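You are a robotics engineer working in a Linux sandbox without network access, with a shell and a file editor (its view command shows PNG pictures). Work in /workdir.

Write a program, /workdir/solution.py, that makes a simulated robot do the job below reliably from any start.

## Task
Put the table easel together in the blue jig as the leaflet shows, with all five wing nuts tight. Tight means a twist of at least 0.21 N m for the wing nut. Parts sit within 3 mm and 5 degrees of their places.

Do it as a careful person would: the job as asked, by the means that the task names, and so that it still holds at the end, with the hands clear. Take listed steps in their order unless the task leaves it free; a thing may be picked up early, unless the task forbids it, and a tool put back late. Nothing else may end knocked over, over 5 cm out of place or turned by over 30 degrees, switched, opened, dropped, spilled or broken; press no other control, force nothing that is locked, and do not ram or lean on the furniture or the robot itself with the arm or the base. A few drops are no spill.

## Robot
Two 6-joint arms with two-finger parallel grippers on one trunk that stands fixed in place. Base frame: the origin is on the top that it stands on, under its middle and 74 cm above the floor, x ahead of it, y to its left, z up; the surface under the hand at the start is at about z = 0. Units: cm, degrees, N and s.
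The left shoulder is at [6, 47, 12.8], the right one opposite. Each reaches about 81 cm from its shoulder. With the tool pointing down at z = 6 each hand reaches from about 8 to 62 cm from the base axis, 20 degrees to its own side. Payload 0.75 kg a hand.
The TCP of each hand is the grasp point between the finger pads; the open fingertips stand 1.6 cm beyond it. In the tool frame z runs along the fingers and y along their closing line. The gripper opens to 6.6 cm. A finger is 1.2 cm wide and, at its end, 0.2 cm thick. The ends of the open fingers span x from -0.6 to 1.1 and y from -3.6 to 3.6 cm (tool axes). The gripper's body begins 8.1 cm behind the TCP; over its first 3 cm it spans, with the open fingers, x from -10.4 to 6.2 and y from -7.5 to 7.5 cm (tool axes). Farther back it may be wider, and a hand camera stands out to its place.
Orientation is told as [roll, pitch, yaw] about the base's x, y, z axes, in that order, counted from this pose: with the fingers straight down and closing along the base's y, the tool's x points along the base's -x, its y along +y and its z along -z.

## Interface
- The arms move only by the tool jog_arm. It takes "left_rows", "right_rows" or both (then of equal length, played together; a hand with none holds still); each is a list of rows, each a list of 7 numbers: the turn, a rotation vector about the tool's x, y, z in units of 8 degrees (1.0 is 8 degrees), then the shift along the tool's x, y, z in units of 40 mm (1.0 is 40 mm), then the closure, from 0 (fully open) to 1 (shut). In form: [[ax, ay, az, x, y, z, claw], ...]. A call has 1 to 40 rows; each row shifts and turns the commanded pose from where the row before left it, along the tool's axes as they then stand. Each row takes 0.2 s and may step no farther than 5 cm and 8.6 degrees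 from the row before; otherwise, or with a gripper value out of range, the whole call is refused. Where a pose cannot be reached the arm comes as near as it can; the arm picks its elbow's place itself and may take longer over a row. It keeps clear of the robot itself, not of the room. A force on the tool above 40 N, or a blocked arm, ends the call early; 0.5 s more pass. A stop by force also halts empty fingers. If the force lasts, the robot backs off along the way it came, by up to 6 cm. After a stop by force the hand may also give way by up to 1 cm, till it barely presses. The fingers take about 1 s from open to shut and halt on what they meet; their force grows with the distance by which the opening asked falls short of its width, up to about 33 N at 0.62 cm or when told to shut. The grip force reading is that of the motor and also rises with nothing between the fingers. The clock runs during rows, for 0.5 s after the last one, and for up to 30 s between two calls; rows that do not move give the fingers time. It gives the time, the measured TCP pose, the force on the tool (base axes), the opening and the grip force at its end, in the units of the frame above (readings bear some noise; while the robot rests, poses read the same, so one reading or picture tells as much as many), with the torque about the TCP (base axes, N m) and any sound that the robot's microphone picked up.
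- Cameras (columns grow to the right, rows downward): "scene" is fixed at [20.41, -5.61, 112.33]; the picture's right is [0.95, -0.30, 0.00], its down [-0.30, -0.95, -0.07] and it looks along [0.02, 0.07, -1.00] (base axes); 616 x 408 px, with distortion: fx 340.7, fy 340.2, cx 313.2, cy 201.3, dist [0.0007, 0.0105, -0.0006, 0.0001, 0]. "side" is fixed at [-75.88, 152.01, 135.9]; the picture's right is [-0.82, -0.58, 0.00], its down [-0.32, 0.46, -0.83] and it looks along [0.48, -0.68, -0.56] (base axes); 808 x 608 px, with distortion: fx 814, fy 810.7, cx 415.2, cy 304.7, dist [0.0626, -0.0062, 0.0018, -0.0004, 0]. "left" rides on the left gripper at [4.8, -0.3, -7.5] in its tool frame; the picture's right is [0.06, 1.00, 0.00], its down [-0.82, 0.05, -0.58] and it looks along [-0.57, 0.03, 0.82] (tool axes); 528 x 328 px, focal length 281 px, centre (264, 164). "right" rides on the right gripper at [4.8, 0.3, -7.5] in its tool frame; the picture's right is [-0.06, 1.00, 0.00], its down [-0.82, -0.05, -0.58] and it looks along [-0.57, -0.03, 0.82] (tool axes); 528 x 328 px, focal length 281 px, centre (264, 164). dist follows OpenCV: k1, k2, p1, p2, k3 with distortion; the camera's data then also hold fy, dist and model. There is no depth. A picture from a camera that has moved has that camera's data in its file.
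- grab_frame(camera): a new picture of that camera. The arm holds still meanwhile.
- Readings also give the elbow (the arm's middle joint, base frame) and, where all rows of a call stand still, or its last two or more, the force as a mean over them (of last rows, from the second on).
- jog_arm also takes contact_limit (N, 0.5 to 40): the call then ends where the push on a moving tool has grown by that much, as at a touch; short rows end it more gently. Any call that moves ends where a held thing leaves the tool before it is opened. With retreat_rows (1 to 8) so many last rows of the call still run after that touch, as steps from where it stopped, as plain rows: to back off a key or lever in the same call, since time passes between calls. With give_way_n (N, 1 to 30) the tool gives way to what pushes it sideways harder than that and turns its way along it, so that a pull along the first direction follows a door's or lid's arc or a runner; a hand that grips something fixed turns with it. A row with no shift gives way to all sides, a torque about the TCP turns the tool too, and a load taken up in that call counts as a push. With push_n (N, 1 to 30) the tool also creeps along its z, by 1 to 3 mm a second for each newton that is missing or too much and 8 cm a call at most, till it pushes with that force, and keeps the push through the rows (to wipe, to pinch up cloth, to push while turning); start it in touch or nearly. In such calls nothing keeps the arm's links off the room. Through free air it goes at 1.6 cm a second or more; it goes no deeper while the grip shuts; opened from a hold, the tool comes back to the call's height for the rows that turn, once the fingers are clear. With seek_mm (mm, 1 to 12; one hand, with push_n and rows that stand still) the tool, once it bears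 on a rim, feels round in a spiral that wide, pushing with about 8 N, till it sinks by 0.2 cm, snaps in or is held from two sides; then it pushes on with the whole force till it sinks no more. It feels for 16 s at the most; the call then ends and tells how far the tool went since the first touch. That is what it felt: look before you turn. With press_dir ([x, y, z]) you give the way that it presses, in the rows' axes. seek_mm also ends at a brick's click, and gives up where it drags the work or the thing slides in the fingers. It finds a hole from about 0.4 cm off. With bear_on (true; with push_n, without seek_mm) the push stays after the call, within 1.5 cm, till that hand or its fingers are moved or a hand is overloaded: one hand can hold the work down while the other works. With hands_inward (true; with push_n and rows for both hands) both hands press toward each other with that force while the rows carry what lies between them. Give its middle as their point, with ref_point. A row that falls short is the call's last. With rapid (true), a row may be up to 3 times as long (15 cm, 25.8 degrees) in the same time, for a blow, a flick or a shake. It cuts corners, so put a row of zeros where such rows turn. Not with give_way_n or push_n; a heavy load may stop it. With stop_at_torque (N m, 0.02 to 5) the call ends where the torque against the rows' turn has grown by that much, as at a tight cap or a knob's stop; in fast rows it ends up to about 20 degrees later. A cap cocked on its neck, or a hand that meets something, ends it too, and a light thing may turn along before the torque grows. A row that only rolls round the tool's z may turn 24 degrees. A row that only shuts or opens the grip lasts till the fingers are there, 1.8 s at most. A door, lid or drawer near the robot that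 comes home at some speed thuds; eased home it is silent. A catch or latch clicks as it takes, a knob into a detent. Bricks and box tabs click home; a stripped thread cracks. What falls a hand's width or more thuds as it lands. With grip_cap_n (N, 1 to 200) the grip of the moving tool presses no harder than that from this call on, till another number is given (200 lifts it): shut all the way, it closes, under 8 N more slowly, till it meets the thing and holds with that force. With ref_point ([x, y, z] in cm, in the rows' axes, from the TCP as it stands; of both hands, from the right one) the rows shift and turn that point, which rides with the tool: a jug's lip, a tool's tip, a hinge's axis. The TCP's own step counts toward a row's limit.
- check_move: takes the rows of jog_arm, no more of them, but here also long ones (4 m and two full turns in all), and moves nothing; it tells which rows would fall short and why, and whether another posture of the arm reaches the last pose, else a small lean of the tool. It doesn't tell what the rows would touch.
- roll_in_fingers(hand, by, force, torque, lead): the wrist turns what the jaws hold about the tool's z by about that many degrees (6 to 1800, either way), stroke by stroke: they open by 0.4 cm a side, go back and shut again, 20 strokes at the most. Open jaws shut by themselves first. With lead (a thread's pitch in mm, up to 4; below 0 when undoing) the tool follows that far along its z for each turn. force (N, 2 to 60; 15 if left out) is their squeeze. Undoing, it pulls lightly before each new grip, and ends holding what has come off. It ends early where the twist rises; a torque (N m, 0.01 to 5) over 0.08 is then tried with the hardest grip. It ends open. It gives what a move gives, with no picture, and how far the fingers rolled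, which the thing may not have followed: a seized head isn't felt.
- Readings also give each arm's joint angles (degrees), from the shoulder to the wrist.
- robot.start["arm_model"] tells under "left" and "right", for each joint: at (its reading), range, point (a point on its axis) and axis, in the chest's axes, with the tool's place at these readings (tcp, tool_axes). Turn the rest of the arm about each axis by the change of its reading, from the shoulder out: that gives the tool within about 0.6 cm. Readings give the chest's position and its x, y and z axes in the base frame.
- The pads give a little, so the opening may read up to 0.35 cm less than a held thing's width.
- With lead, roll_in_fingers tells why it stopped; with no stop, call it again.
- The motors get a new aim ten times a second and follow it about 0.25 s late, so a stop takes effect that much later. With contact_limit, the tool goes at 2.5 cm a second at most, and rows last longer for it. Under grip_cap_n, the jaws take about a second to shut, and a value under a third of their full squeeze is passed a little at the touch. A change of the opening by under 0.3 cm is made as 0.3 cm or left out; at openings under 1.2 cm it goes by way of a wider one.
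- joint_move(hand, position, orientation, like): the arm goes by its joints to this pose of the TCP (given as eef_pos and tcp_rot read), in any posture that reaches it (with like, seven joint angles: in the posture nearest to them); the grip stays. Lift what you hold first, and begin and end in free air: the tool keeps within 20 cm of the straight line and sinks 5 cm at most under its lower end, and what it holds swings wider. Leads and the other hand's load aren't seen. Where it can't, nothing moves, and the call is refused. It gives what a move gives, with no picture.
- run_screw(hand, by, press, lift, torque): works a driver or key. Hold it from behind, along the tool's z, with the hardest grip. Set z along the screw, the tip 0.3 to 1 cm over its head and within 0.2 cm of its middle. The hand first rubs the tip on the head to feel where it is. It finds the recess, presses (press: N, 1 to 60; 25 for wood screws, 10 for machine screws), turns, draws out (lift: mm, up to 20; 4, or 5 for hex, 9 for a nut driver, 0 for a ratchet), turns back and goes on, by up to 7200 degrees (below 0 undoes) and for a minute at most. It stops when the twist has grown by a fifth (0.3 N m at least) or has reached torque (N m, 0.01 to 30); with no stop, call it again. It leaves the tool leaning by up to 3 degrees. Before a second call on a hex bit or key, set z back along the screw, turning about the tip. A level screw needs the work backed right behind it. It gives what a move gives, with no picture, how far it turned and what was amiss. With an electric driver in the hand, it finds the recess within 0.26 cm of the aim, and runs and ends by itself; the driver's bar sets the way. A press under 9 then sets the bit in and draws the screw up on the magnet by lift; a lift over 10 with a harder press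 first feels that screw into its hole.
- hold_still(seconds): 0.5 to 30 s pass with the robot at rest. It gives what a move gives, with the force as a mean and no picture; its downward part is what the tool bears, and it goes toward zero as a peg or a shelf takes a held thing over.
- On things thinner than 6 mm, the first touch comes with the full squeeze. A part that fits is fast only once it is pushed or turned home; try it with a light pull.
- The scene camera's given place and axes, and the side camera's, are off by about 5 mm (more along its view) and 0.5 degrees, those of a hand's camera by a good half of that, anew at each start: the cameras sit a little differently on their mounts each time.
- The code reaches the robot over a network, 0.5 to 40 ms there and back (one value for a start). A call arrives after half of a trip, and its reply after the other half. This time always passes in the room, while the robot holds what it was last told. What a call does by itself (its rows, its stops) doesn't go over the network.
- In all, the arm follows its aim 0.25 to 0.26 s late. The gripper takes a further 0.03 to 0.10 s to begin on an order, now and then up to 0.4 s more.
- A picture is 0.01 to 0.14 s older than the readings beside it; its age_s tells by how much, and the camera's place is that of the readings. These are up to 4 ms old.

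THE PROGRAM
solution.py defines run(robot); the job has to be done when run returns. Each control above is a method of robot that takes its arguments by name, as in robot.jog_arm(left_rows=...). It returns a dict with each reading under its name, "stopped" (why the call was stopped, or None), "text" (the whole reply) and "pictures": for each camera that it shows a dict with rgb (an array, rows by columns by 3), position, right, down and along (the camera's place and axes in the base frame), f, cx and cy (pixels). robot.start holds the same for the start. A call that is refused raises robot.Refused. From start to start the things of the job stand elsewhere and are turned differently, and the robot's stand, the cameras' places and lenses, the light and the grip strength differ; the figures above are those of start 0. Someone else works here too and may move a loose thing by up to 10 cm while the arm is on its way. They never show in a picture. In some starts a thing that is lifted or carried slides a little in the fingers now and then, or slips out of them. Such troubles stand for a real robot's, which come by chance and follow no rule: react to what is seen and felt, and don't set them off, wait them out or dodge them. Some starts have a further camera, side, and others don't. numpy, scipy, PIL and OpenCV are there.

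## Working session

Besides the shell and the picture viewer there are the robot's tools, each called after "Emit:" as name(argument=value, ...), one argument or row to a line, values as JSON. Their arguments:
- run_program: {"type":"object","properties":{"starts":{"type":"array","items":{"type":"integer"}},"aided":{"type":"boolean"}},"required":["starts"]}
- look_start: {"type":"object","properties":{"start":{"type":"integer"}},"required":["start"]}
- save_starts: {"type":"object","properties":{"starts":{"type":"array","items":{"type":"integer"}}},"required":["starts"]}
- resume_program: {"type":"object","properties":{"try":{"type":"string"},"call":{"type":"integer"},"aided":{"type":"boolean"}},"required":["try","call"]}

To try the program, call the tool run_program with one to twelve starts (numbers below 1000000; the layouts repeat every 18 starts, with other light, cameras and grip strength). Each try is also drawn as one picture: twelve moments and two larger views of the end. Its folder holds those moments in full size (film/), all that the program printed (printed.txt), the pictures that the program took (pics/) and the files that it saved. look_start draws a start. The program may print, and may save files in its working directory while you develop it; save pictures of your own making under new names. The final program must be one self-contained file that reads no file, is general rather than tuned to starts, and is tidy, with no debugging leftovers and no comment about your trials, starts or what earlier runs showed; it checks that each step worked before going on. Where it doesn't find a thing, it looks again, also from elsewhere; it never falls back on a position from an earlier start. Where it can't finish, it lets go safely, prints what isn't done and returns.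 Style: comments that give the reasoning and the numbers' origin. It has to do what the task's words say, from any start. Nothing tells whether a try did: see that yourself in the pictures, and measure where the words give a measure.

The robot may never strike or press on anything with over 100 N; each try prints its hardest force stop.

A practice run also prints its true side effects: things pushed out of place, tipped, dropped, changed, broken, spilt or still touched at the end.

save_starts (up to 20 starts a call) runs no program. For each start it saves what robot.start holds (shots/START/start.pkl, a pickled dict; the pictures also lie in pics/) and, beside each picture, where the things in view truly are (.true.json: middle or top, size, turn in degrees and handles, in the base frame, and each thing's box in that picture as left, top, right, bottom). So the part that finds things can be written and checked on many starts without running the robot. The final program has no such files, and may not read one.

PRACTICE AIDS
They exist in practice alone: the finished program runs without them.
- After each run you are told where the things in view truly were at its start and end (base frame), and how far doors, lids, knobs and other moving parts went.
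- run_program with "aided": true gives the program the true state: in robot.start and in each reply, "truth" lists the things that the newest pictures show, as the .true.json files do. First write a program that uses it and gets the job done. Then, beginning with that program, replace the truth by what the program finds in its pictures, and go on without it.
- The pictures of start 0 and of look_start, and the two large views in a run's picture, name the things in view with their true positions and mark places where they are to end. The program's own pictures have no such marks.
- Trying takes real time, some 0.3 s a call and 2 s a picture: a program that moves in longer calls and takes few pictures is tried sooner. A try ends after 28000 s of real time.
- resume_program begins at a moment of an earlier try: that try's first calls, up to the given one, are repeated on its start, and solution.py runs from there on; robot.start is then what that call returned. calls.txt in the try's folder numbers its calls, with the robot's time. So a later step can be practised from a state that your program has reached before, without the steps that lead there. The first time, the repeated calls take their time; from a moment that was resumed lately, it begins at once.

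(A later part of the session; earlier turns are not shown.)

Emit:
run_program(
  starts=[295,296,297,298,299,300,301,302,303,304,305,306],
)

```text
start 295: the program ran to its end; ended at 2326 s after 1716 calls; force stops 0; side effects: none; picture: runs/048_start295/film.png
truly, at the start (base frame, cm): picture ledge middle [38.6, -21.8, 1.5], turned -180.0 degrees; head rail middle [32.4, -35.4, 3.0], turned -175.0 degrees; easel leg middle [35.7, 36.2, 1.7], turned -88.0 degrees; easel leg middle [35.9, 30.6, 1.7], turned -88.0 degrees; easel mast middle [36.2, 25.0, 1.7], turned -88.0 degrees; hinged prop middle [47.4, 21.3, 1.5], turned -70.0 degrees; thick washer middle [48.1, -45.0, 2.1], turned -92.0 degrees; wing nut middle [20.2, -32.5, 0.5], turned -93.0 degrees; wing nut middle [29.0, -44.1, 1.6], turned -154.0 degrees; wing nut middle [30.3, -48.9, 1.6], turned 157.0 degrees; wing nut middle [43.7, -47.9, 1.6], turned 165.0 degrees; wing nut middle [39.1, -47.1, 1.6], turned 117.0 degrees; leg board middle [36.1, 27.8, 0.6], turned -88.0 degrees; rail board middle [39.3, -38.7, 1.0], turned -92.0 degrees; blue team shirt middle [65.4, 32.1, 3.1], its own corners (two of the hem, then the upper outer ends) [[68.6, 33.2, 0.9], [66.0, 33.9, 0.1], [59.6, 40.7, 0.1], [68.1, 22.1, 0.2]], the middle of its top edge [61.0, 30.4, 0.2], 21% lying open; prop leg middle [36.0, 17.1, 1.6], turned to 0.0 degrees (shut 0.0, open 30.0)
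truly, at the end (base frame, cm): picture ledge middle [27.2, -5.9, 4.3], turned 91.0 degrees; head rail middle [45.2, -5.7, 5.7], turned -89.0 degrees; easel leg middle [34.4, 2.1, 5.5], turned -99.0 degrees; easel leg middle [34.6, -13.7, 5.5], turned -79.0 degrees; easel mast middle [39.1, -5.7, 5.5], turned -89.0 degrees; hinged prop middle [44.2, -5.7, 6.5], turned -89.0 degrees; thick washer middle [45.1, -5.7, 6.5], turned 108.0 degrees; wing nut middle [27.3, -15.1, 7.0], turned 140.0 degrees; wing nut middle [45.3, -11.7, 7.0], turned -33.0 degrees; wing nut middle [45.1, 0.3, 7.0], turned 8.0 degrees; wing nut middle [27.1, 3.3, 7.0], turned -40.0 degrees; wing nut middle [45.2, -5.7, 7.6], turned 157.0 degrees; rail board middle [39.2, -38.7, 1.0], turned -91.0 degrees; leg board middle [36.1, 27.9, 0.6], turned -88.0 degrees; prop leg middle [32.1, -6.0, 6.6], turned to 0.0 degrees (shut 0.0, open 30.0); easel jig middle [36.2, -5.8, 2.4], turned -89.0 degrees
truly, parts that move: prop leg turns from 0 (shut) to 30 (open) degrees: 0 at the start, 0 to 0.2 on the way, 0 at the end
Trouble with the ledge: the ledge is no longer where it was.
Trouble with the prop: the prop does not go into its seat.
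Trouble with the prop: the prop is no longer where it was.
The easel is together, with all five nuts tight.

start 296: the program ran to its end; ended at 2230 s after 1538 calls; force stops 0; side effects: none; picture: runs/048_start296/film.png
truly, at the start (base frame, cm): picture ledge middle [32.5, -25.8, 3.8], turned 5.0 degrees; head rail middle [32.9, -31.0, 3.0], turned 5.0 degrees; easel leg middle [31.9, 39.9, 1.7], turned -89.0 degrees; easel leg middle [32.0, 34.3, 1.7], turned -89.0 degrees; easel mast middle [32.3, 28.8, 1.7], turned -89.0 degrees; hinged prop middle [42.3, 23.4, 1.5], turned -89.0 degrees; thick washer middle [42.6, -39.0, 2.1], turned -85.0 degrees; wing nut middle [18.5, -34.9, 0.9], turned 50.0 degrees; wing nut middle [24.5, -45.3, 1.6], turned 23.0 degrees; wing nut middle [40.7, -42.7, 1.6], turned -158.0 degrees; wing nut middle [46.5, -37.6, 1.6], turned -110.0 degrees; wing nut middle [28.1, -35.7, 1.6], turned -34.0 degrees; rail board middle [33.2, -33.7, 1.0], turned -85.0 degrees; leg board middle [32.2, 31.5, 0.6], turned -89.0 degrees; blue team shirt middle [60.4, 37.1, 3.1], its own corners (two of the hem, then the upper outer ends) [[63.6, 38.2, 0.9], [61.0, 38.9, 0.1], [54.6, 45.7, 0.1], [63.1, 27.1, 0.2]], the middle of its top edge [56.0, 35.4, 0.2], 21% lying open; prop leg middle [30.1, 23.1, 1.6], turned to 0.0 degrees (shut 0.0, open 30.0)
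truly, at the end (base frame, cm): picture ledge middle [21.5, -1.3, 4.3], turned 90.0 degrees; head rail middle [39.5, -1.2, 5.7], turned 90.0 degrees; easel leg middle [28.8, 6.7, 5.5], turned -100.0 degrees; easel leg middle [28.9, -9.2, 5.5], turned -80.0 degrees; easel mast middle [33.4, -1.3, 5.5], turned -90.0 degrees; hinged prop middle [38.5, -1.3, 6.5], turned -90.0 degrees; thick washer middle [39.5, -1.3, 6.5], turned 179.0 degrees; wing nut middle [39.5, -7.2, 7.0], turned -43.0 degrees; wing nut middle [21.5, 7.9, 7.0], turned -153.0 degrees; wing nut middle [39.5, 4.8, 7.0], turned -33.0 degrees; wing nut middle [39.5, -1.2, 7.6], turned -126.0 degrees; wing nut middle [21.5, -10.5, 7.0], turned -39.0 degrees; rail board middle [33.2, -33.6, 1.0], turned -85.0 degrees; leg board middle [32.2, 31.6, 0.6], turned -89.0 degrees; blue team shirt middle [60.4, 37.1, 3.1], its own corners (two of the hem, then the upper outer ends) [[63.6, 38.2, 0.9], [61.0, 38.9, 0.1], [54.6, 45.7, 0.1], [63.1, 27.1, 0.2]], the middle of its top edge [56.0, 35.4, 0.2], 21% lying open; prop leg middle [26.3, -1.4, 6.6], turned to 0.0 degrees (shut 0.0, open 30.0)
truly, parts that move: prop leg turns from 0 (shut) to 30 (open) degrees: 0 at the start, 0 to 0 on the way, 0 at the end
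Trouble with the right leg: the leg is no longer where it was.
Trouble with the ledge's left nut: the right arm was stopped in row 10 (right hand): the held thing left the tool; the commanded pose is now the measured one.
The easel is together, with all five nuts tight.

start 297: the program ran to its end; ended at 2063 s after 1477 calls; force stops 0; side effects: none; picture: runs/048_start297/film.png
truly, at the start (base frame, cm): picture ledge middle [20.0, -27.7, 3.8], turned 157.0 degrees; head rail middle [28.0, -36.3, 3.0], turned 0.0 degrees; easel leg middle [26.1, 36.7, 1.7], turned -92.0 degrees; easel leg middle [25.9, 31.1, 1.7], turned -92.0 degrees; easel mast middle [25.7, 25.5, 1.7], turned -92.0 degrees; hinged prop middle [38.6, 19.2, 1.5], turned 98.0 degrees; thick washer middle [37.0, -45.1, 2.1], turned -90.0 degrees; wing nut middle [16.2, -35.8, 1.6], turned 94.0 degrees; wing nut middle [33.5, -41.7, 1.6], turned 63.0 degrees; wing nut middle [31.7, -48.0, 1.6], turned -110.0 degrees; wing nut middle [24.0, -42.2, 1.6], turned -119.0 degrees; wing nut middle [39.0, -40.7, 1.6], turned 126.0 degrees; rail board middle [28.0, -39.1, 1.0], turned -90.0 degrees; blue team shirt middle [55.4, 32.1, 3.1], its own corners (two of the hem, then the upper outer ends) [[58.6, 33.2, 0.9], [56.0, 33.9, 0.1], [49.6, 40.7, 0.1], [58.1, 22.1, 0.1]], the middle of its top edge [51.0, 30.4, 0.2], 21% lying open; leg board middle [25.8, 28.3, 0.6], turned -92.0 degrees; prop leg middle [50.6, 20.8, 1.4], turned to -0.0 degrees (shut 0.0, open 30.0)
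truly, at the end (base frame, cm): picture ledge middle [16.7, -5.8, 4.3], turned 89.0 degrees; head rail middle [34.7, -6.1, 5.7], turned 89.0 degrees; easel leg middle [24.1, 1.9, 5.5], turned -101.0 degrees; easel leg middle [23.9, -13.8, 5.5], turned -81.0 degrees; easel mast middle [28.5, -6.1, 5.5], turned -91.0 degrees; hinged prop middle [33.6, -6.1, 6.5], turned -91.0 degrees; thick washer middle [34.6, -6.2, 6.5], turned -90.0 degrees; wing nut middle [16.5, -15.0, 7.0], turned -32.0 degrees; wing nut middle [34.7, -6.1, 7.6], turned -33.0 degrees; wing nut middle [34.7, -0.1, 7.0], turned 172.0 degrees; wing nut middle [34.6, -12.1, 7.0], turned -35.0 degrees; wing nut middle [16.8, 3.4, 7.0], turned -36.0 degrees; rail board middle [28.0, -39.0, 1.0], turned -90.0 degrees; leg board middle [25.8, 28.3, 0.6], turned -92.0 degrees; blue team shirt middle [55.4, 32.1, 3.1], its own corners (two of the hem, then the upper outer ends) [[58.6, 33.2, 0.9], [56.0, 33.9, 0.1], [49.6, 40.7, 0.1], [58.1, 22.1, 0.1]], the middle of its top edge [51.0, 30.4, 0.2], 21% lying open; prop leg middle [21.5, -5.9, 6.6], turned to 0.0 degrees (shut 0.0, open 30.0)
truly, parts that move: prop leg turns from 0 (shut) to 30 (open) degrees: -0 at the start, -0 to -0 on the way, 0 at the end
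The easel is together, with all five nuts tight.

start 298: the program ran to its end; ended at 1860 s after 1299 calls; force stops 0; side effects: none; picture: runs/048_start298/film.png
truly, at the start (base frame, cm): picture ledge middle [31.4, -25.9, 2.7], turned -3.0 degrees; head rail middle [28.0, -36.3, 3.0], turned 0.0 degrees; easel leg middle [24.7, 33.9, 1.7], turned -98.0 degrees; easel leg middle [24.0, 28.4, 1.7], turned -98.0 degrees; easel mast middle [26.9, 20.6, 1.7], turned -95.0 degrees; hinged prop middle [32.4, 15.9, 1.5], turned -98.0 degrees; thick washer middle [37.0, -45.1, 2.1], turned -90.0 degrees; wing nut middle [12.8, -34.5, 0.9], turned 74.0 degrees; wing nut middle [24.4, -48.7, 1.6], turned 167.0 degrees; wing nut middle [39.7, -39.7, 1.6], turned -151.0 degrees; wing nut middle [33.2, -41.6, 1.6], turned 166.0 degrees; wing nut middle [19.3, -31.8, 1.6], turned -107.0 degrees; blue team shirt middle [55.4, 32.1, 3.1], its own corners (two of the hem, then the upper outer ends) [[58.6, 33.2, 0.9], [56.0, 33.9, 0.1], [49.6, 40.7, 0.1], [58.1, 22.1, 0.2]], the middle of its top edge [51.0, 30.4, 0.2], 21% lying open; leg board middle [23.6, 25.6, 0.6], turned -98.0 degrees; rail board middle [28.0, -39.1, 1.0], turned -90.0 degrees; prop leg middle [20.3, 17.6, 1.6], turned to 0.0 degrees (shut 0.0, open 30.0)
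truly, at the end (base frame, cm): picture ledge middle [16.6, -5.8, 4.3], turned -91.0 degrees; head rail middle [34.6, -6.1, 5.7], turned 89.0 degrees; easel leg middle [24.2, 1.9, 5.5], turned -101.0 degrees; easel leg middle [23.8, -13.9, 5.5], turned -81.0 degrees; easel mast middle [28.5, -6.1, 5.5], turned -91.0 degrees; hinged prop middle [33.6, -6.2, 6.5], turned -91.0 degrees; thick washer middle [34.6, -6.2, 6.5], turned -93.0 degrees; wing nut middle [34.5, -12.1, 7.0], turned -37.0 degrees; wing nut middle [34.8, -0.1, 7.0], turned -29.0 degrees; wing nut middle [16.8, 3.4, 7.0], turned 146.0 degrees; wing nut middle [34.6, -6.1, 7.6], turned -36.0 degrees; wing nut middle [16.4, -15.0, 7.0], turned -47.0 degrees; rail board middle [28.1, -39.1, 1.0], turned -90.0 degrees; leg board middle [23.6, 25.6, 0.6], turned -98.0 degrees; blue team shirt middle [55.4, 32.1, 3.1], its own corners (two of the hem, then the upper outer ends) [[58.6, 33.2, 0.9], [56.0, 33.9, 0.1], [49.6, 40.7, 0.1], [58.1, 22.1, 0.2]], the middle of its top edge [51.0, 30.4, 0.2], 21% lying open; prop leg middle [21.5, -5.9, 6.6], turned to 0.0 degrees (shut 0.0, open 30.0)
truly, parts that move: prop leg turns from 0 (shut) to 30 (open) degrees: 0 at the start, 0 to 0 on the way, 0 at the end
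The easel is together, with all five nuts tight.

start 299: the program ran to its end; ended at 1843 s after 1283 calls; force stops 0; side effects: none; picture: runs/048_start299/film.png
truly, at the start (base frame, cm): picture ledge middle [33.1, -23.4, 3.8], turned 1.0 degrees; head rail middle [36.3, -27.0, 3.0], turned 1.0 degrees; easel leg middle [31.9, 37.0, 1.7], turned -90.0 degrees; easel leg middle [31.9, 31.4, 1.7], turned -90.0 degrees; easel mast middle [32.1, 25.8, 1.7], turned -90.0 degrees; hinged prop middle [42.0, 20.2, 1.5], turned -90.0 degrees; thick washer middle [42.3, -37.2, 2.1], turned -89.0 degrees; wing nut middle [17.5, -35.7, 0.9], turned 86.0 degrees; wing nut middle [26.5, -37.6, 1.6], turned 159.0 degrees; wing nut middle [33.2, -37.1, 1.6], turned 129.0 degrees; wing nut middle [36.3, -41.9, 1.6], turned 68.0 degrees; wing nut middle [40.2, -31.5, 1.6], turned 85.0 degrees; rail board middle [33.2, -31.4, 1.0], turned -89.0 degrees; leg board middle [32.0, 28.6, 0.6], turned -90.0 degrees; blue team shirt middle [60.4, 37.0, 3.1], its own corners (two of the hem, then the upper outer ends) [[63.6, 38.2, 0.9], [61.0, 38.8, 0.1], [54.6, 45.7, 0.1], [63.1, 27.1, 0.2]], the middle of its top edge [56.0, 35.4, 0.2], 21% lying open; prop leg middle [29.8, 20.2, 1.6], turned to 0.0 degrees (shut 0.0, open 30.0)
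truly, at the end (base frame, cm): picture ledge middle [21.6, -1.2, 4.3], turned 89.0 degrees; head rail middle [39.6, -1.4, 5.7], turned 89.0 degrees; easel leg middle [28.9, 6.6, 5.5], turned -101.0 degrees; easel leg middle [28.9, -9.2, 5.5], turned -80.0 degrees; easel mast middle [33.5, -1.3, 5.5], turned -91.0 degrees; hinged prop middle [38.5, -1.3, 6.5], turned -91.0 degrees; thick washer middle [39.5, -1.4, 6.5], turned -94.0 degrees; wing nut middle [21.7, 8.0, 7.0], turned -166.0 degrees; wing nut middle [39.6, -1.4, 7.6], turned 28.0 degrees; wing nut middle [39.5, -7.4, 7.0], turned -34.0 degrees; wing nut middle [39.7, 4.6, 7.0], turned -51.0 degrees; wing nut middle [21.5, -10.4, 7.0], turned -39.0 degrees; rail board middle [33.2, -31.4, 1.0], turned -89.0 degrees; leg board middle [32.0, 28.6, 0.6], turned -90.0 degrees; blue team shirt middle [60.4, 37.0, 3.1], its own corners (two of the hem, then the upper outer ends) [[63.6, 38.2, 0.9], [61.0, 38.8, 0.1], [54.6, 45.7, 0.1], [63.1, 27.1, 0.2]], the middle of its top edge [56.0, 35.4, 0.2], 21% lying open; prop leg middle [26.4, -1.1, 6.6], turned to 0.0 degrees (shut 0.0, open 30.0)
truly, parts that move: prop leg turns from 0 (shut) to 30 (open) degrees: 0 at the start, 0 to 0 on the way, 0 at the end
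The easel is together, with all five nuts tight.

start 300: the program ran to its end; ended at 2026 s after 1396 calls; force stops 0; side effects: none; picture: runs/048_start300/film.png
truly, at the start (base frame, cm): picture ledge middle [35.3, -25.2, 3.8], turned 19.0 degrees; head rail middle [32.7, -32.2, 3.0], turned 8.0 degrees; easel leg middle [32.0, 41.0, 1.7], turned -96.0 degrees; easel leg middle [31.4, 35.5, 1.7], turned -96.0 degrees; easel mast middle [30.9, 29.9, 1.7], turned -96.0 degrees; hinged prop middle [40.2, 23.3, 1.5], turned -96.0 degrees; thick washer middle [42.8, -39.7, 2.1], turned -82.0 degrees; wing nut middle [13.7, -33.5, 0.5], turned 89.0 degrees; wing nut middle [29.4, -37.1, 1.6], turned 144.0 degrees; wing nut middle [34.7, -36.7, 1.6], turned -39.0 degrees; wing nut middle [39.7, -35.6, 1.6], turned -27.0 degrees; wing nut middle [45.2, -35.7, 1.6], turned -146.0 degrees; easel jig middle [30.5, -1.6, 2.4], turned -90.0 degrees; rail board middle [33.1, -35.0, 1.0], turned -82.0 degrees; prop leg middle [28.1, 24.6, 1.6], turned to 0.0 degrees (shut 0.0, open 30.0); easel leaflet middle [60.9, -3.4, 13.3], turned -91.0 degrees
truly, at the end (base frame, cm): picture ledge middle [21.6, -1.3, 4.3], turned 89.0 degrees; head rail middle [39.6, -1.6, 5.7], turned 89.0 degrees; easel leg middle [29.0, 6.4, 5.5], turned -101.0 degrees; easel leg middle [28.8, -9.4, 5.5], turned -81.0 degrees; easel mast middle [33.5, -1.6, 5.5], turned -91.0 degrees; hinged prop middle [38.6, -1.7, 6.5], turned -91.0 degrees; thick washer middle [39.5, -1.6, 6.5], turned -79.0 degrees; wing nut middle [21.7, 7.9, 7.0], turned -167.0 degrees; wing nut middle [39.6, -1.6, 7.6], turned 20.0 degrees; wing nut middle [39.5, -7.6, 7.0], turned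 -36.0 degrees; wing nut middle [21.4, -10.5, 7.0], turned -34.0 degrees; wing nut middle [39.7, 4.4, 7.0], turned 154.0 degrees; leg board middle [31.2, 32.7, 0.6], turned -96.0 degrees; rail board middle [33.1, -34.9, 1.0], turned -82.0 degrees; blue team shirt middle [60.4, 37.0, 3.1], its own corners (two of the hem, then the upper outer ends) [[63.6, 38.2, 0.9], [61.0, 38.8, 0.1], [54.6, 45.7, 0.1], [63.1, 27.1, 0.2]], the middle of its top edge [56.0, 35.4, 0.2], 21% lying open; prop leg middle [26.4, -1.5, 6.6], turned to 0.0 degrees (shut 0.0, open 30.0)
truly, parts that move: prop leg turns from 0 (shut) to 30 (open) degrees: 0 at the start, 0 to 0 on the way, 0 at the end
Trouble with the head rail's left nut: the nut is no longer where it was.
The easel is together, with all five nuts tight.

start 301: the program ran to its end; ended at 2046 s after 1432 calls; force stops 0; side effects: none; picture: runs/048_start301/film.png
truly, at the start (base frame, cm): picture ledge middle [37.9, -24.5, 3.8], turned 154.0 degrees; head rail middle [37.4, -32.5, 3.0], turned 0.0 degrees; easel leg middle [38.4, 41.7, 1.7], turned -91.0 degrees; easel leg middle [38.3, 36.1, 1.7], turned -91.0 degrees; easel mast middle [38.4, 30.5, 1.7], turned -91.0 degrees; hinged prop middle [48.2, 24.8, 1.5], turned -91.0 degrees; thick washer middle [46.4, -41.4, 2.1], turned -90.0 degrees; wing nut middle [24.2, -33.0, 1.6], turned -46.0 degrees; wing nut middle [29.1, -39.3, 1.6], turned 108.0 degrees; wing nut middle [49.9, -43.7, 1.6], turned -114.0 degrees; wing nut middle [50.9, -34.3, 1.6], turned -137.0 degrees; wing nut middle [42.4, -37.2, 1.6], turned 15.0 degrees; rail board middle [37.4, -35.3, 1.0], turned -90.0 degrees; leg board middle [38.4, 33.3, 0.6],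 turned -91.0 degrees; blue team shirt middle [65.4, 37.0, 3.1], its own corners (two of the hem, then the upper outer ends) [[68.6, 38.2, 0.9], [66.0, 38.8, 0.1], [59.6, 45.7, 0.1], [68.1, 27.1, 0.2]], the middle of its top edge [61.0, 35.4, 0.2], 21% lying open; prop leg middle [36.0, 24.9, 1.6], turned to 0.0 degrees (shut 0.0, open 30.0)
truly, at the end (base frame, cm): picture ledge middle [26.8, -1.0, 4.3], turned 90.0 degrees; head rail middle [44.8, -1.0, 5.7], turned 90.0 degrees; easel leg middle [34.1, 6.8, 5.5], turned -100.0 degrees; easel leg middle [34.2, -8.9, 5.5], turned -80.0 degrees; easel mast middle [38.6, -1.0, 5.5], turned -90.0 degrees; hinged prop middle [43.7, -0.9, 6.5], turned -91.0 degrees; thick washer middle [44.8, -0.9, 6.5], turned 161.0 degrees; wing nut middle [26.8, -10.2, 7.0], turned -39.0 degrees; wing nut middle [26.8, 8.2, 7.0], turned 34.0 degrees; wing nut middle [44.8, 5.0, 7.0], turned -80.0 degrees; wing nut middle [44.8, -1.0, 7.6], turned -31.0 degrees; wing nut middle [44.8, -7.0, 7.0], turned 109.0 degrees; leg board middle [38.4, 33.3, 0.6], turned -91.0 degrees; rail board middle [37.4, -35.2, 1.0], turned -90.0 degrees; blue team shirt middle [65.4, 37.0, 3.1], its own corners (two of the hem, then the upper outer ends) [[68.6, 38.2, 0.9], [66.0, 38.8, 0.1], [59.6, 45.7, 0.1], [68.1, 27.1, 0.2]], the middle of its top edge [61.0, 35.4, 0.2], 21% lying open; prop leg middle [31.6, -0.8, 6.6], turned to 0.0 degrees (shut 0.0, open 30.0)
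truly, parts that move: prop leg turns from 0 (shut) to 30 (open) degrees: 0 at the start, 0 to 0.1 on the way, 0 at the end
Trouble with the middle nut: the fork has slipped off the nut.
The easel is together, with all five nuts tight.

start 302: the program ran to its end; ended at 1910 s after 1359 calls; force stops 0; side effects: none; picture: runs/048_start302/film.png
truly, at the start (base frame, cm): picture ledge middle [28.0, -31.1, 3.8], turned 0.0 degrees; head rail middle [28.0, -36.3, 3.0], turned 0.0 degrees; easel leg middle [25.1, 37.4, 1.7], turned -88.0 degrees; easel leg middle [25.4, 31.8, 1.7], turned -88.0 degrees; easel mast middle [25.7, 26.3, 1.7], turned -88.0 degrees; hinged prop middle [35.8, 21.1, 1.5], turned -88.0 degrees; thick washer middle [37.0, -45.1, 2.1], turned -90.0 degrees; wing nut middle [10.1, -31.9, 0.5], turned -41.0 degrees; wing nut middle [18.5, -46.9, 1.6], turned 44.0 degrees; wing nut middle [39.3, -49.7, 1.6], turned -69.0 degrees; wing nut middle [24.1, -48.3, 1.6], turned -128.0 degrees; wing nut middle [17.4, -25.8, 0.9], turned 5.0 degrees; easel jig middle [25.5, -6.6, 2.4], turned -90.0 degrees; rail board middle [28.0, -39.1, 1.0], turned -90.0 degrees; easel leaflet middle [53.6, -0.5, 13.3], turned -90.0 degrees; prop leg middle [23.7, 20.6, 1.6], turned to 0.0 degrees (shut 0.0, open 30.0)
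truly, at the end (base frame, cm): picture ledge middle [16.5, -6.4, 4.3], turned 90.0 degrees; head rail middle [34.5, -6.5, 5.7], turned 90.0 degrees; easel leg middle [23.9, 1.4, 5.5], turned -100.0 degrees; easel leg middle [23.9, -14.4, 5.5], turned -80.0 degrees; easel mast middle [28.4, -6.5, 5.5], turned -90.0 degrees; hinged prop middle [33.5, -6.5, 6.5], turned -90.0 degrees; thick washer middle [34.5, -6.5, 6.5], turned -91.0 degrees; wing nut middle [34.5, -12.5, 7.0], turned -36.0 degrees; wing nut middle [34.5, -6.5, 7.6], turned -40.0 degrees; wing nut middle [34.6, -0.5, 7.0], turned 142.0 degrees; wing nut middle [16.6, 2.8, 7.0], turned -39.0 degrees; wing nut middle [16.5, -15.6, 7.0], turned -33.0 degrees; rail board middle [27.9, -39.1, 1.0], turned -90.0 degrees; leg board middle [25.5, 29.0, 0.6], turned -88.0 degrees; blue team shirt middle [55.4, 32.1, 3.1], its own corners (two of the hem, then the upper outer ends) [[58.6, 33.2, 0.9], [56.0, 33.9, 0.1], [49.6, 40.7, 0.1], [58.1, 22.1, 0.2]], the middle of its top edge [51.0, 30.4, 0.2], 21% lying open; prop leg middle [21.3, -6.5, 6.6], turned to 0.0 degrees (shut 0.0, open 30.0)
truly, parts that move: prop leg turns from 0 (shut) to 30 (open) degrees: 0 at the start, 0 to 0 on the way, 0 at the end
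The easel is together, with all five nuts tight.

start 303: the program ran to its end; ended at 2182 s after 1538 calls; force stops 0; side effects: none; picture: runs/048_start303/film.png
truly, at the start (base frame, cm): picture ledge middle [37.7, -23.9, 3.8], turned 2.0 degrees; head rail middle [45.0, -27.3, 3.0], turned 0.0 degrees; easel leg middle [34.8, 39.7, 1.7], turned -91.0 degrees; easel leg middle [34.7, 34.1, 1.7], turned -91.0 degrees; easel mast middle [34.6, 28.5, 1.7], turned -91.0 degrees; hinged prop middle [37.5, 23.0, 1.5], turned -70.0 degrees; thick washer middle [47.3, -37.5, 2.1], turned -88.0 degrees; wing nut middle [23.4, -28.7, 1.0], turned 102.0 degrees; wing nut middle [45.5, -32.7, 1.6], turned 33.0 degrees; wing nut middle [29.5, -28.5, 1.6], turned 133.0 degrees; wing nut middle [28.5, -43.2, 1.6], turned 28.0 degrees; wing nut middle [41.5, -44.1, 0.8], turned 114.0 degrees; easel jig middle [35.5, -1.6, 2.4], turned -90.0 degrees; rail board middle [38.0, -31.9, 1.0], turned -88.0 degrees; prop leg middle [26.1, 18.9, 1.6], turned to 0.0 degrees (shut 0.0, open 30.0); easel leaflet middle [64.6, -3.4, 13.3], turned -89.0 degrees
truly, at the end (base frame, cm): picture ledge middle [26.6, -1.3, 4.3], turned 89.0 degrees; head rail middle [44.6, -1.4, 5.7], turned 89.0 degrees; easel leg middle [34.0, 6.6, 5.5], turned -100.0 degrees; easel leg middle [33.9, -9.2, 5.5], turned -81.0 degrees; easel mast middle [38.5, -1.4, 5.5], turned -91.0 degrees; hinged prop middle [43.6, -1.4, 6.5], turned -91.0 degrees; thick washer middle [44.6, -1.4, 6.5], turned -33.0 degrees; wing nut middle [44.6, -7.4, 7.0], turned -30.0 degrees; wing nut middle [44.6, -1.4, 7.6], turned 11.0 degrees; wing nut middle [26.5, -10.5, 7.0], turned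 -88.0 degrees; wing nut middle [26.7, 7.9, 7.0], turned 41.0 degrees; wing nut middle [44.7, 4.6, 7.0], turned 98.0 degrees; leg board middle [34.7, 31.3, 0.6], turned -91.0 degrees; rail board middle [38.1, -31.6, 1.0], turned -88.0 degrees; prop leg middle [31.5, -1.2, 6.6], turned to 0.0 degrees (shut 0.0, open 30.0); blue team shirt middle [65.4, 37.0, 3.1], its own corners (two of the hem, then the upper outer ends) [[68.6, 38.2, 0.9], [66.0, 38.8, 0.1], [59.6, 45.7, 0.1], [68.1, 27.1, 0.2]], the middle of its top edge [61.0, 35.4, 0.2], 21% lying open
truly, parts that move: prop leg turns from 0 (shut) to 30 (open) degrees: 0 at the start, 0 to 0 on the way, 0 at the end
Trouble with the left leg: the left arm was stopped in row 13 (left hand): the held thing left the tool; the commanded pose is now the measured one.
Trouble with the head rail's left nut: the right arm was stopped in row 4 (right hand): the held thing left the tool; the commanded pose is now the measured one.
The easel is together, with all five nuts tight.

start 304: the program ran to its end; ended at 2117 s after 1514 calls; force stops 0; side effects: none; picture: runs/048_start304/film.png
truly, at the start (base frame, cm): picture ledge middle [38.0, -31.3, 3.8], turned 1.0 degrees; head rail middle [38.1, -36.5, 3.0], turned 1.0 degrees; easel leg middle [29.8, 37.1, 1.7], turned -73.0 degrees; easel leg middle [35.4, 28.3, 1.7], turned -96.0 degrees; easel mast middle [35.0, 22.7, 1.7], turned -96.0 degrees; hinged prop middle [44.3, 16.2, 1.5], turned -96.0 degrees; thick washer middle [47.3, -45.1, 2.1], turned -89.0 degrees; wing nut middle [18.5, -40.6, 0.5], turned 55.0 degrees; wing nut middle [34.7, -47.3, 1.6], turned 105.0 degrees; wing nut middle [29.1, -26.3, 0.9], turned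 -9.0 degrees; wing nut middle [42.8, -48.7, 1.6], turned -37.0 degrees; wing nut middle [49.1, -35.1, 1.6], turned -26.0 degrees; rail board middle [38.2, -39.3, 1.0], turned -89.0 degrees; leg board middle [35.2, 25.5, 0.6], turned -96.0 degrees; blue team shirt middle [65.4, 32.1, 3.1], its own corners (two of the hem, then the upper outer ends) [[68.6, 33.2, 0.9], [66.0, 33.9, 0.1], [59.6, 40.7, 0.1], [68.1, 22.1, 0.2]], the middle of its top edge [61.0, 30.4, 0.2], 21% lying open; prop leg middle [32.2, 17.4, 1.6], turned to 0.0 degrees (shut 0.0, open 30.0)
truly, at the end (base frame, cm): picture ledge middle [26.7, -5.2, 4.3], turned 88.0 degrees; head rail middle [44.7, -5.9, 5.7], turned 88.0 degrees; easel leg middle [34.3, 2.3, 5.5], turned -102.0 degrees; easel leg middle [33.8, -13.4, 5.5], turned -82.0 degrees; easel mast middle [38.5, -5.7, 5.5], turned -92.0 degrees; hinged prop middle [43.6, -5.9, 6.5], turned -92.0 degrees; thick washer middle [44.7, -5.9, 6.5], turned 160.0 degrees; wing nut middle [44.7, -5.9, 7.6], turned -140.0 degrees; wing nut middle [27.0, 4.0, 7.0], turned -36.0 degrees; wing nut middle [26.4, -14.4, 7.0], turned 102.0 degrees; wing nut middle [44.9, 0.1, 7.0], turned -169.0 degrees; wing nut middle [44.5, -11.9, 7.0], turned -53.0 degrees; rail board middle [38.2, -39.3, 1.0], turned -89.0 degrees; leg board middle [35.2, 25.5, 0.6], turned -96.0 degrees; prop leg middle [31.5, -5.6, 6.6], turned to 0.0 degrees (shut 0.0, open 30.0); easel jig middle [35.7, -5.5, 2.4], turned -92.0 degrees
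truly, parts that move: prop leg turns from 0 (shut) to 30 (open) degrees: 0 at the start, 0 to 0 on the way, 0 at the end
The easel is together, with all five nuts tight.

start 305: the program ran to its end; ended at 2050 s after 1441 calls; force stops 0; side effects: none; picture: runs/048_start305/film.png
truly, at the start (base frame, cm): picture ledge middle [37.1, -24.2, 3.8], turned 0.0 degrees; head rail middle [37.1, -29.4, 3.0], turned 0.0 degrees; easel leg middle [34.5, 36.0, 1.7], turned -91.0 degrees; easel leg middle [34.4, 30.4, 1.7], turned -91.0 degrees; easel mast middle [34.5, 24.8, 1.7], turned -91.0 degrees; hinged prop middle [32.4, 19.2, 1.5], turned 90.0 degrees; thick washer middle [46.2, -38.2, 2.1], turned -90.0 degrees; wing nut middle [18.1, -32.8, 0.5], turned 175.0 degrees; wing nut middle [28.4, -45.3, 0.5], turned 17.0 degrees; wing nut middle [33.2, -35.0, 2.0], turned -50.0 degrees; wing nut middle [36.6, -40.7, 2.0], turned -30.0 degrees; wing nut middle [50.6, -30.5, 1.6], turned -126.0 degrees; rail board middle [37.1, -32.2, 1.0], turned -90.0 degrees; leg board middle [34.5, 27.6, 0.6], turned -91.0 degrees; blue team shirt middle [65.4, 37.1, 3.1], its own corners (two of the hem, then the upper outer ends) [[68.6, 38.2, 0.9], [66.0, 38.9, 0.1], [59.6, 45.7, 0.1], [68.1, 27.1, 0.2]], the middle of its top edge [61.0, 35.4, 0.2], 21% lying open; easel jig middle [35.5, -1.6, 2.4], turned -90.0 degrees
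truly, at the end (base frame, cm): picture ledge middle [26.6, -0.9, 4.3], turned 89.0 degrees; head rail middle [44.6, -1.3, 5.7], turned 89.0 degrees; easel leg middle [34.1, 6.9, 5.5], turned -102.0 degrees; easel leg middle [33.8, -9.0, 5.5], turned -81.0 degrees; easel mast middle [38.5, -1.2, 5.5], turned -91.0 degrees; hinged prop middle [43.6, -1.3, 6.5], turned -91.0 degrees; thick washer middle [44.6, -1.2, 6.5], turned 125.0 degrees; wing nut middle [44.6, -1.3, 7.6], turned 4.0 degrees; wing nut middle [44.8, 4.7, 7.0], turned -83.0 degrees; wing nut middle [44.5, -7.3, 7.0], turned 87.0 degrees; wing nut middle [26.9, 8.3, 7.0], turned -143.0 degrees; wing nut middle [26.4, -10.1, 7.0], turned 140.0 degrees; rail board middle [37.2, -32.1, 1.0], turned -90.0 degrees; leg board middle [34.5, 27.6, 0.6], turned -91.0 degrees; prop leg middle [31.5, -1.0, 6.6], turned to 0.0 degrees (shut 0.0, open 30.0); blue team shirt middle [65.4, 37.1, 3.1], its own corners (two of the hem, then the upper outer ends) [[68.6, 38.2, 0.9], [66.0, 38.9, 0.1], [59.6, 45.7, 0.1], [68.1, 27.1, 0.2]], the middle of its top edge [61.0, 35.4, 0.2], 21% lying open
truly, parts that move: prop leg turns from 0 (shut) to 30 (open) degrees: 0 at the start, 0 to 0 on the way, 0 at the end
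Trouble with the head rail's left nut: the nut does not get tight.
Trouble with the head rail's left nut: the nut does not get tight.
The easel is together, with all five nuts tight.

start 306: the program ran to its end; ended at 1761 s after 1362 calls; force stops 0; side effects: none; picture: runs/048_start306/film.png
truly, at the start (base frame, cm): picture ledge middle [27.0, -21.9, 3.7], turned -154.0 degrees; head rail middle [33.0, -31.3, 3.0], turned 0.0 degrees; easel leg middle [32.0, 42.7, 1.7], turned -88.0 degrees; easel leg middle [32.3, 37.1, 1.7], turned -88.0 degrees; easel mast middle [32.6, 31.5, 1.7], turned -88.0 degrees; hinged prop middle [44.9, 27.3, 1.5], turned -68.0 degrees; thick washer middle [42.0, -40.1, 2.1], turned -90.0 degrees; wing nut middle [17.5, -38.3, 0.5], turned -100.0 degrees; wing nut middle [26.6, -46.2, 0.9], turned -134.0 degrees; wing nut middle [40.6, -26.4, 1.6], turned 7.0 degrees; wing nut middle [32.8, -46.0, 1.0], turned 153.0 degrees; wing nut middle [46.3, -34.8, 1.6], turned 20.0 degrees; easel jig middle [30.5, -1.6, 2.4], turned -90.0 degrees; rail board middle [33.0, -34.1, 1.0], turned -90.0 degrees; prop leg middle [33.6, 22.8, 1.6], turned to 0.0 degrees (shut 0.0, open 30.0); easel leaflet middle [61.5, -10.7, 13.3], turned -91.0 degrees
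truly, at the end (base frame, cm): picture ledge middle [21.6, -3.6, 4.7], turned -89.0 degrees; head rail middle [39.5, -1.7, 5.7], turned 90.0 degrees; easel leg middle [28.8, 5.1, 5.6], turned -94.0 degrees; easel leg middle [29.0, -10.7, 6.3], turned -75.0 degrees; easel mast middle [33.4, -2.4, 5.8], turned -84.0 degrees; hinged prop middle [38.5, -1.8, 6.5], turned -84.0 degrees; thick washer middle [39.5, -1.7, 6.6], turned -69.0 degrees; wing nut middle [22.1, -25.8, 2.0], turned -89.0 degrees; wing nut middle [23.3, -34.0, 2.0], turned 57.0 degrees; wing nut middle [37.8, -27.9, 2.0], turned 26.0 degrees; wing nut middle [26.6, -44.4, 2.0], turned 164.0 degrees; wing nut middle [34.0, -35.6, 2.0], turned 28.0 degrees; rail board middle [33.4, -34.2, 1.0], turned -91.0 degrees; leg board middle [32.4, 34.3, 0.6], turned -88.0 degrees; prop leg middle [26.4, -3.1, 7.0], turned to 0.0 degrees (shut 0.0, open 30.0); blue team shirt middle [60.4, 37.0, 3.1], its own corners (two of the hem, then the upper outer ends) [[63.6, 38.2, 0.9], [61.0, 38.8, 0.1], [54.6, 45.7, 0.1], [63.1, 27.1, 0.2]], the middle of its top edge [56.0, 35.4, 0.2], 21% lying open
truly, parts that move: prop leg turns from 0 (shut) to 30 (open) degrees: 0 at the start, 0 to 0 on the way, 0 at the end
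Trouble with the ledge's right nut: the nut does not sit in the fingers as it should.
Trouble with the ledge's right nut: the jig is no longer where it was.
Trouble with the ledge's right nut: the jig is no longer where it was.
Trouble with the ledge's right nut: the jig is no longer where it was.
Trouble with the ledge's right nut: the right arm was stopped in row 1 (right hand): the held thing left the tool; the commanded pose is now the measured one.
Trouble with the ledge's right nut: the jig is no longer where it was.
Trouble with the ledge's right nut: the jig is no longer where it was.
Not done: the ledge's right nut, the head rail's right nut, the middle nut, the ledge's left nut, the head rail's left nut.
```

```bash
cd /workdir; ls runs/048_start306/pics | wc -l; ls runs/048_start306/film; head -5 runs/048_start306/calls.txt | cut -c1-200; cat dev/pv.py
```

```text
324
00_0s.png
01_52s.png
02_109s.png
03_175s.png
04_274s.png
05_420s.png
06_640s.png
07_790s.png
08_977s.png
09_1205s.png
10_1481s.png
11_1761s.png
1 3.0 s jog_arm
2 3.7 s jog_arm
3 6.6 s jog_arm
4 6.6 s grab_frame
5 9.7 s jog_arm
"""pv.py cols scale run n n n ... : raw pictures of a run"""
import sys,glob,cv2,numpy as np
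cols,s,run=int(sys.argv[1]),float(sys.argv[2]),sys.argv[3]; ims=[]
for n in sys.argv[4:]:
    f=glob.glob(f'/workdir/runs/{run.replace("_","_start")}/pics/{int(n):03d}_*.png')[0]
    im=cv2.resize(cv2.imread(f),None,fx=s,fy=s,interpolation=cv2.INTER_CUBIC); cv2.putText(im,f.split('/')[-1][:-4],(3,12),0,.45,(0,255,255)); ims.append(im)
h,w=ims[0].shape[:2]; M=np.zeros((-(-len(ims)//cols)*h,cols*w,3),np.uint8)
for k,i in enumerate(ims): M[k//cols*h:k//cols*h+h,k%cols*w:k%cols*w+w]=i
cv2.imwrite('/workdir/v/a.png',M)
```

View /workdir/runs/048_start306/film.png

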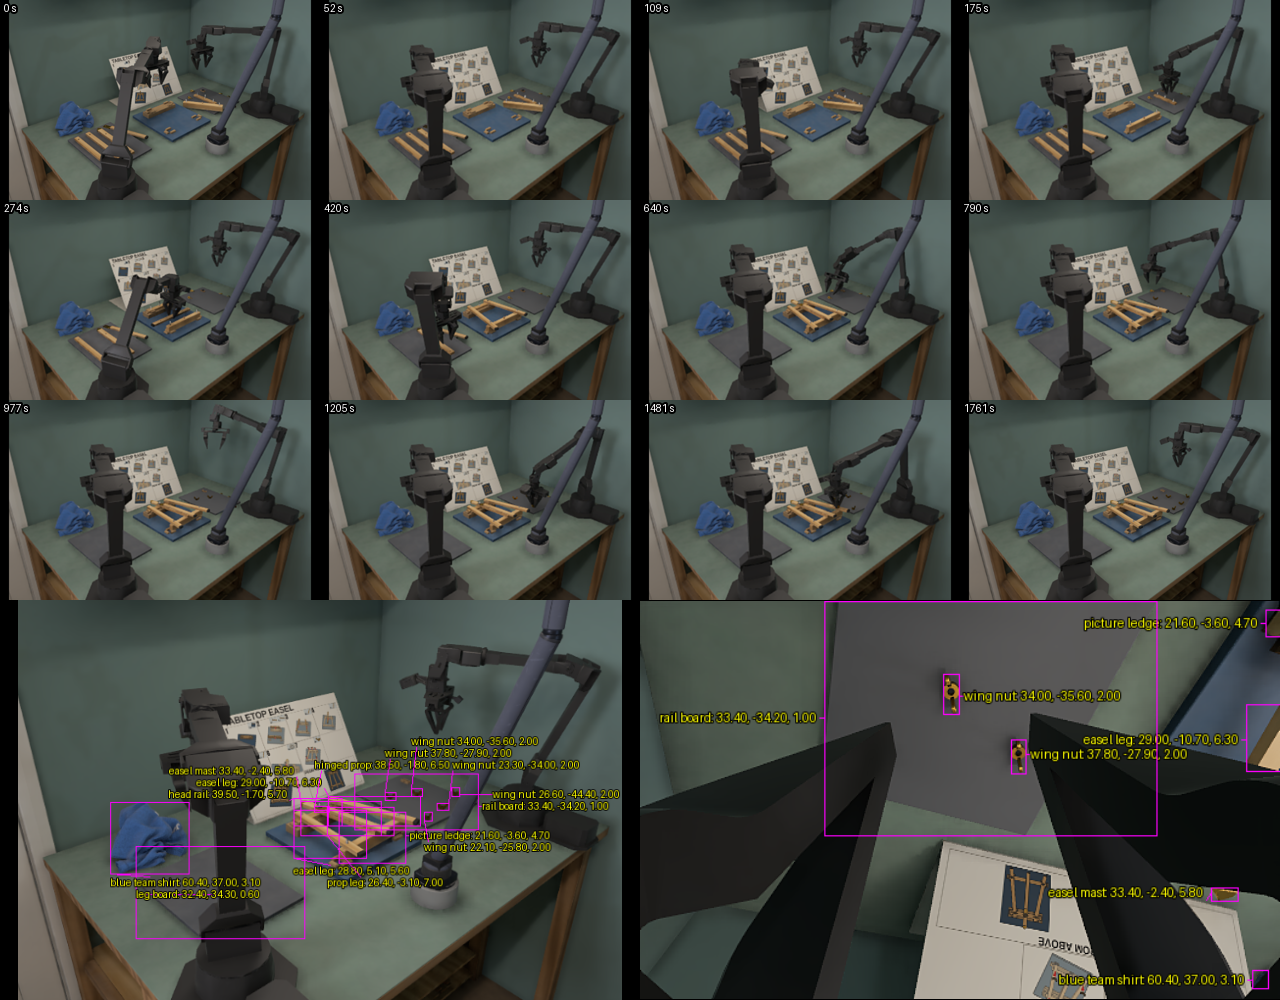

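```bash
cd /workdir; awk '$2>560 && $2<1000' runs/048_start306/calls.txt | grep -n grab | awk '{printf "%s@%s ", $1,$2}' | sed 's/[0-9]*://g'; echo; ls runs/048_start306/pics | grep png | tr '\n' ' ' | sed 's/.png//g;s/_right/r/g;s/_left/l/g'; echo; ls runs/048_start306/pics | grep -v png | head -3
```

```text
465@561.0 467@564.5 487@586.5 496@593.8 517@615.9 519@619.6 521@624.6 523@628.9 525@638.3 562@682.9 564@687.2 566@694.0 587@719.5 598@728.7 607@736.1 609@737.8 629@767.4 631@770.1 633@772.9 635@778.7 637@783.1 639@789.9 672@833.3 674@837.6 676@844.2 712@889.7 714@894.1 716@900.7 737@923.4 750@934.5 764@946.5 786@976.7 788@979.7 790@982.4 792@986.6 794@995.2 
000l 000r 000_scene 000_side 005r 007r 010r 012r 015r 017r 020r 022r 024r 027r 029r 032r 034r 037r 042l 045l 047l 050l 052l 055l 057l 060l 062l 064l 067l 069l 072l 074l 077l 079l 082l 084l 088r 1003r 1025r 1027r 1029r 1031r 1033r 1035r 1074r 1076r 1078r 110r 1116r 1118r 1120r 1158r 1160r 1162r 1185r 1198r 1208r 1210r 121r 1222r 1234r 1256r 1258r 1260r 1262r 1264r 1266r 1299r 1301r 1303r 1305r 1307r 1309r 1332r 1344r 1355r 1375r 1377r 1379r 1381r 1383r 1385r 1407r 141r 143r 146r 169r 178r 198r 200r 204l 244r 265r 281r 301r 306r 308r 311l 334l 348l 368l 372l 374l 376l 400l 410l 437l 441l 443l 445l 467l 481l 498l 503l 505l 508r 510r 512r 533r 542r 564r 566r 568r 570r 572r 611r 613r 615r 637r 648r 657r 659r 680r 682r 684r 686r 688r 691r 725r 727r 729r 766r 768r 770r 792r 805r 819r 842r 844r 846r 848r 850r 876r 878r 880r 924r 926r 928r 964r 966r 968r 990r 
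000_left.json
000_right.json
000_scene.json
```

```bash
cd /workdir; python dev/pv.py 4 0.75 048_306 566 568 637 648 657 659 680 682 684 686 688 691 792 805 819 842 844 846 848 850
```

```text
(no output)
```

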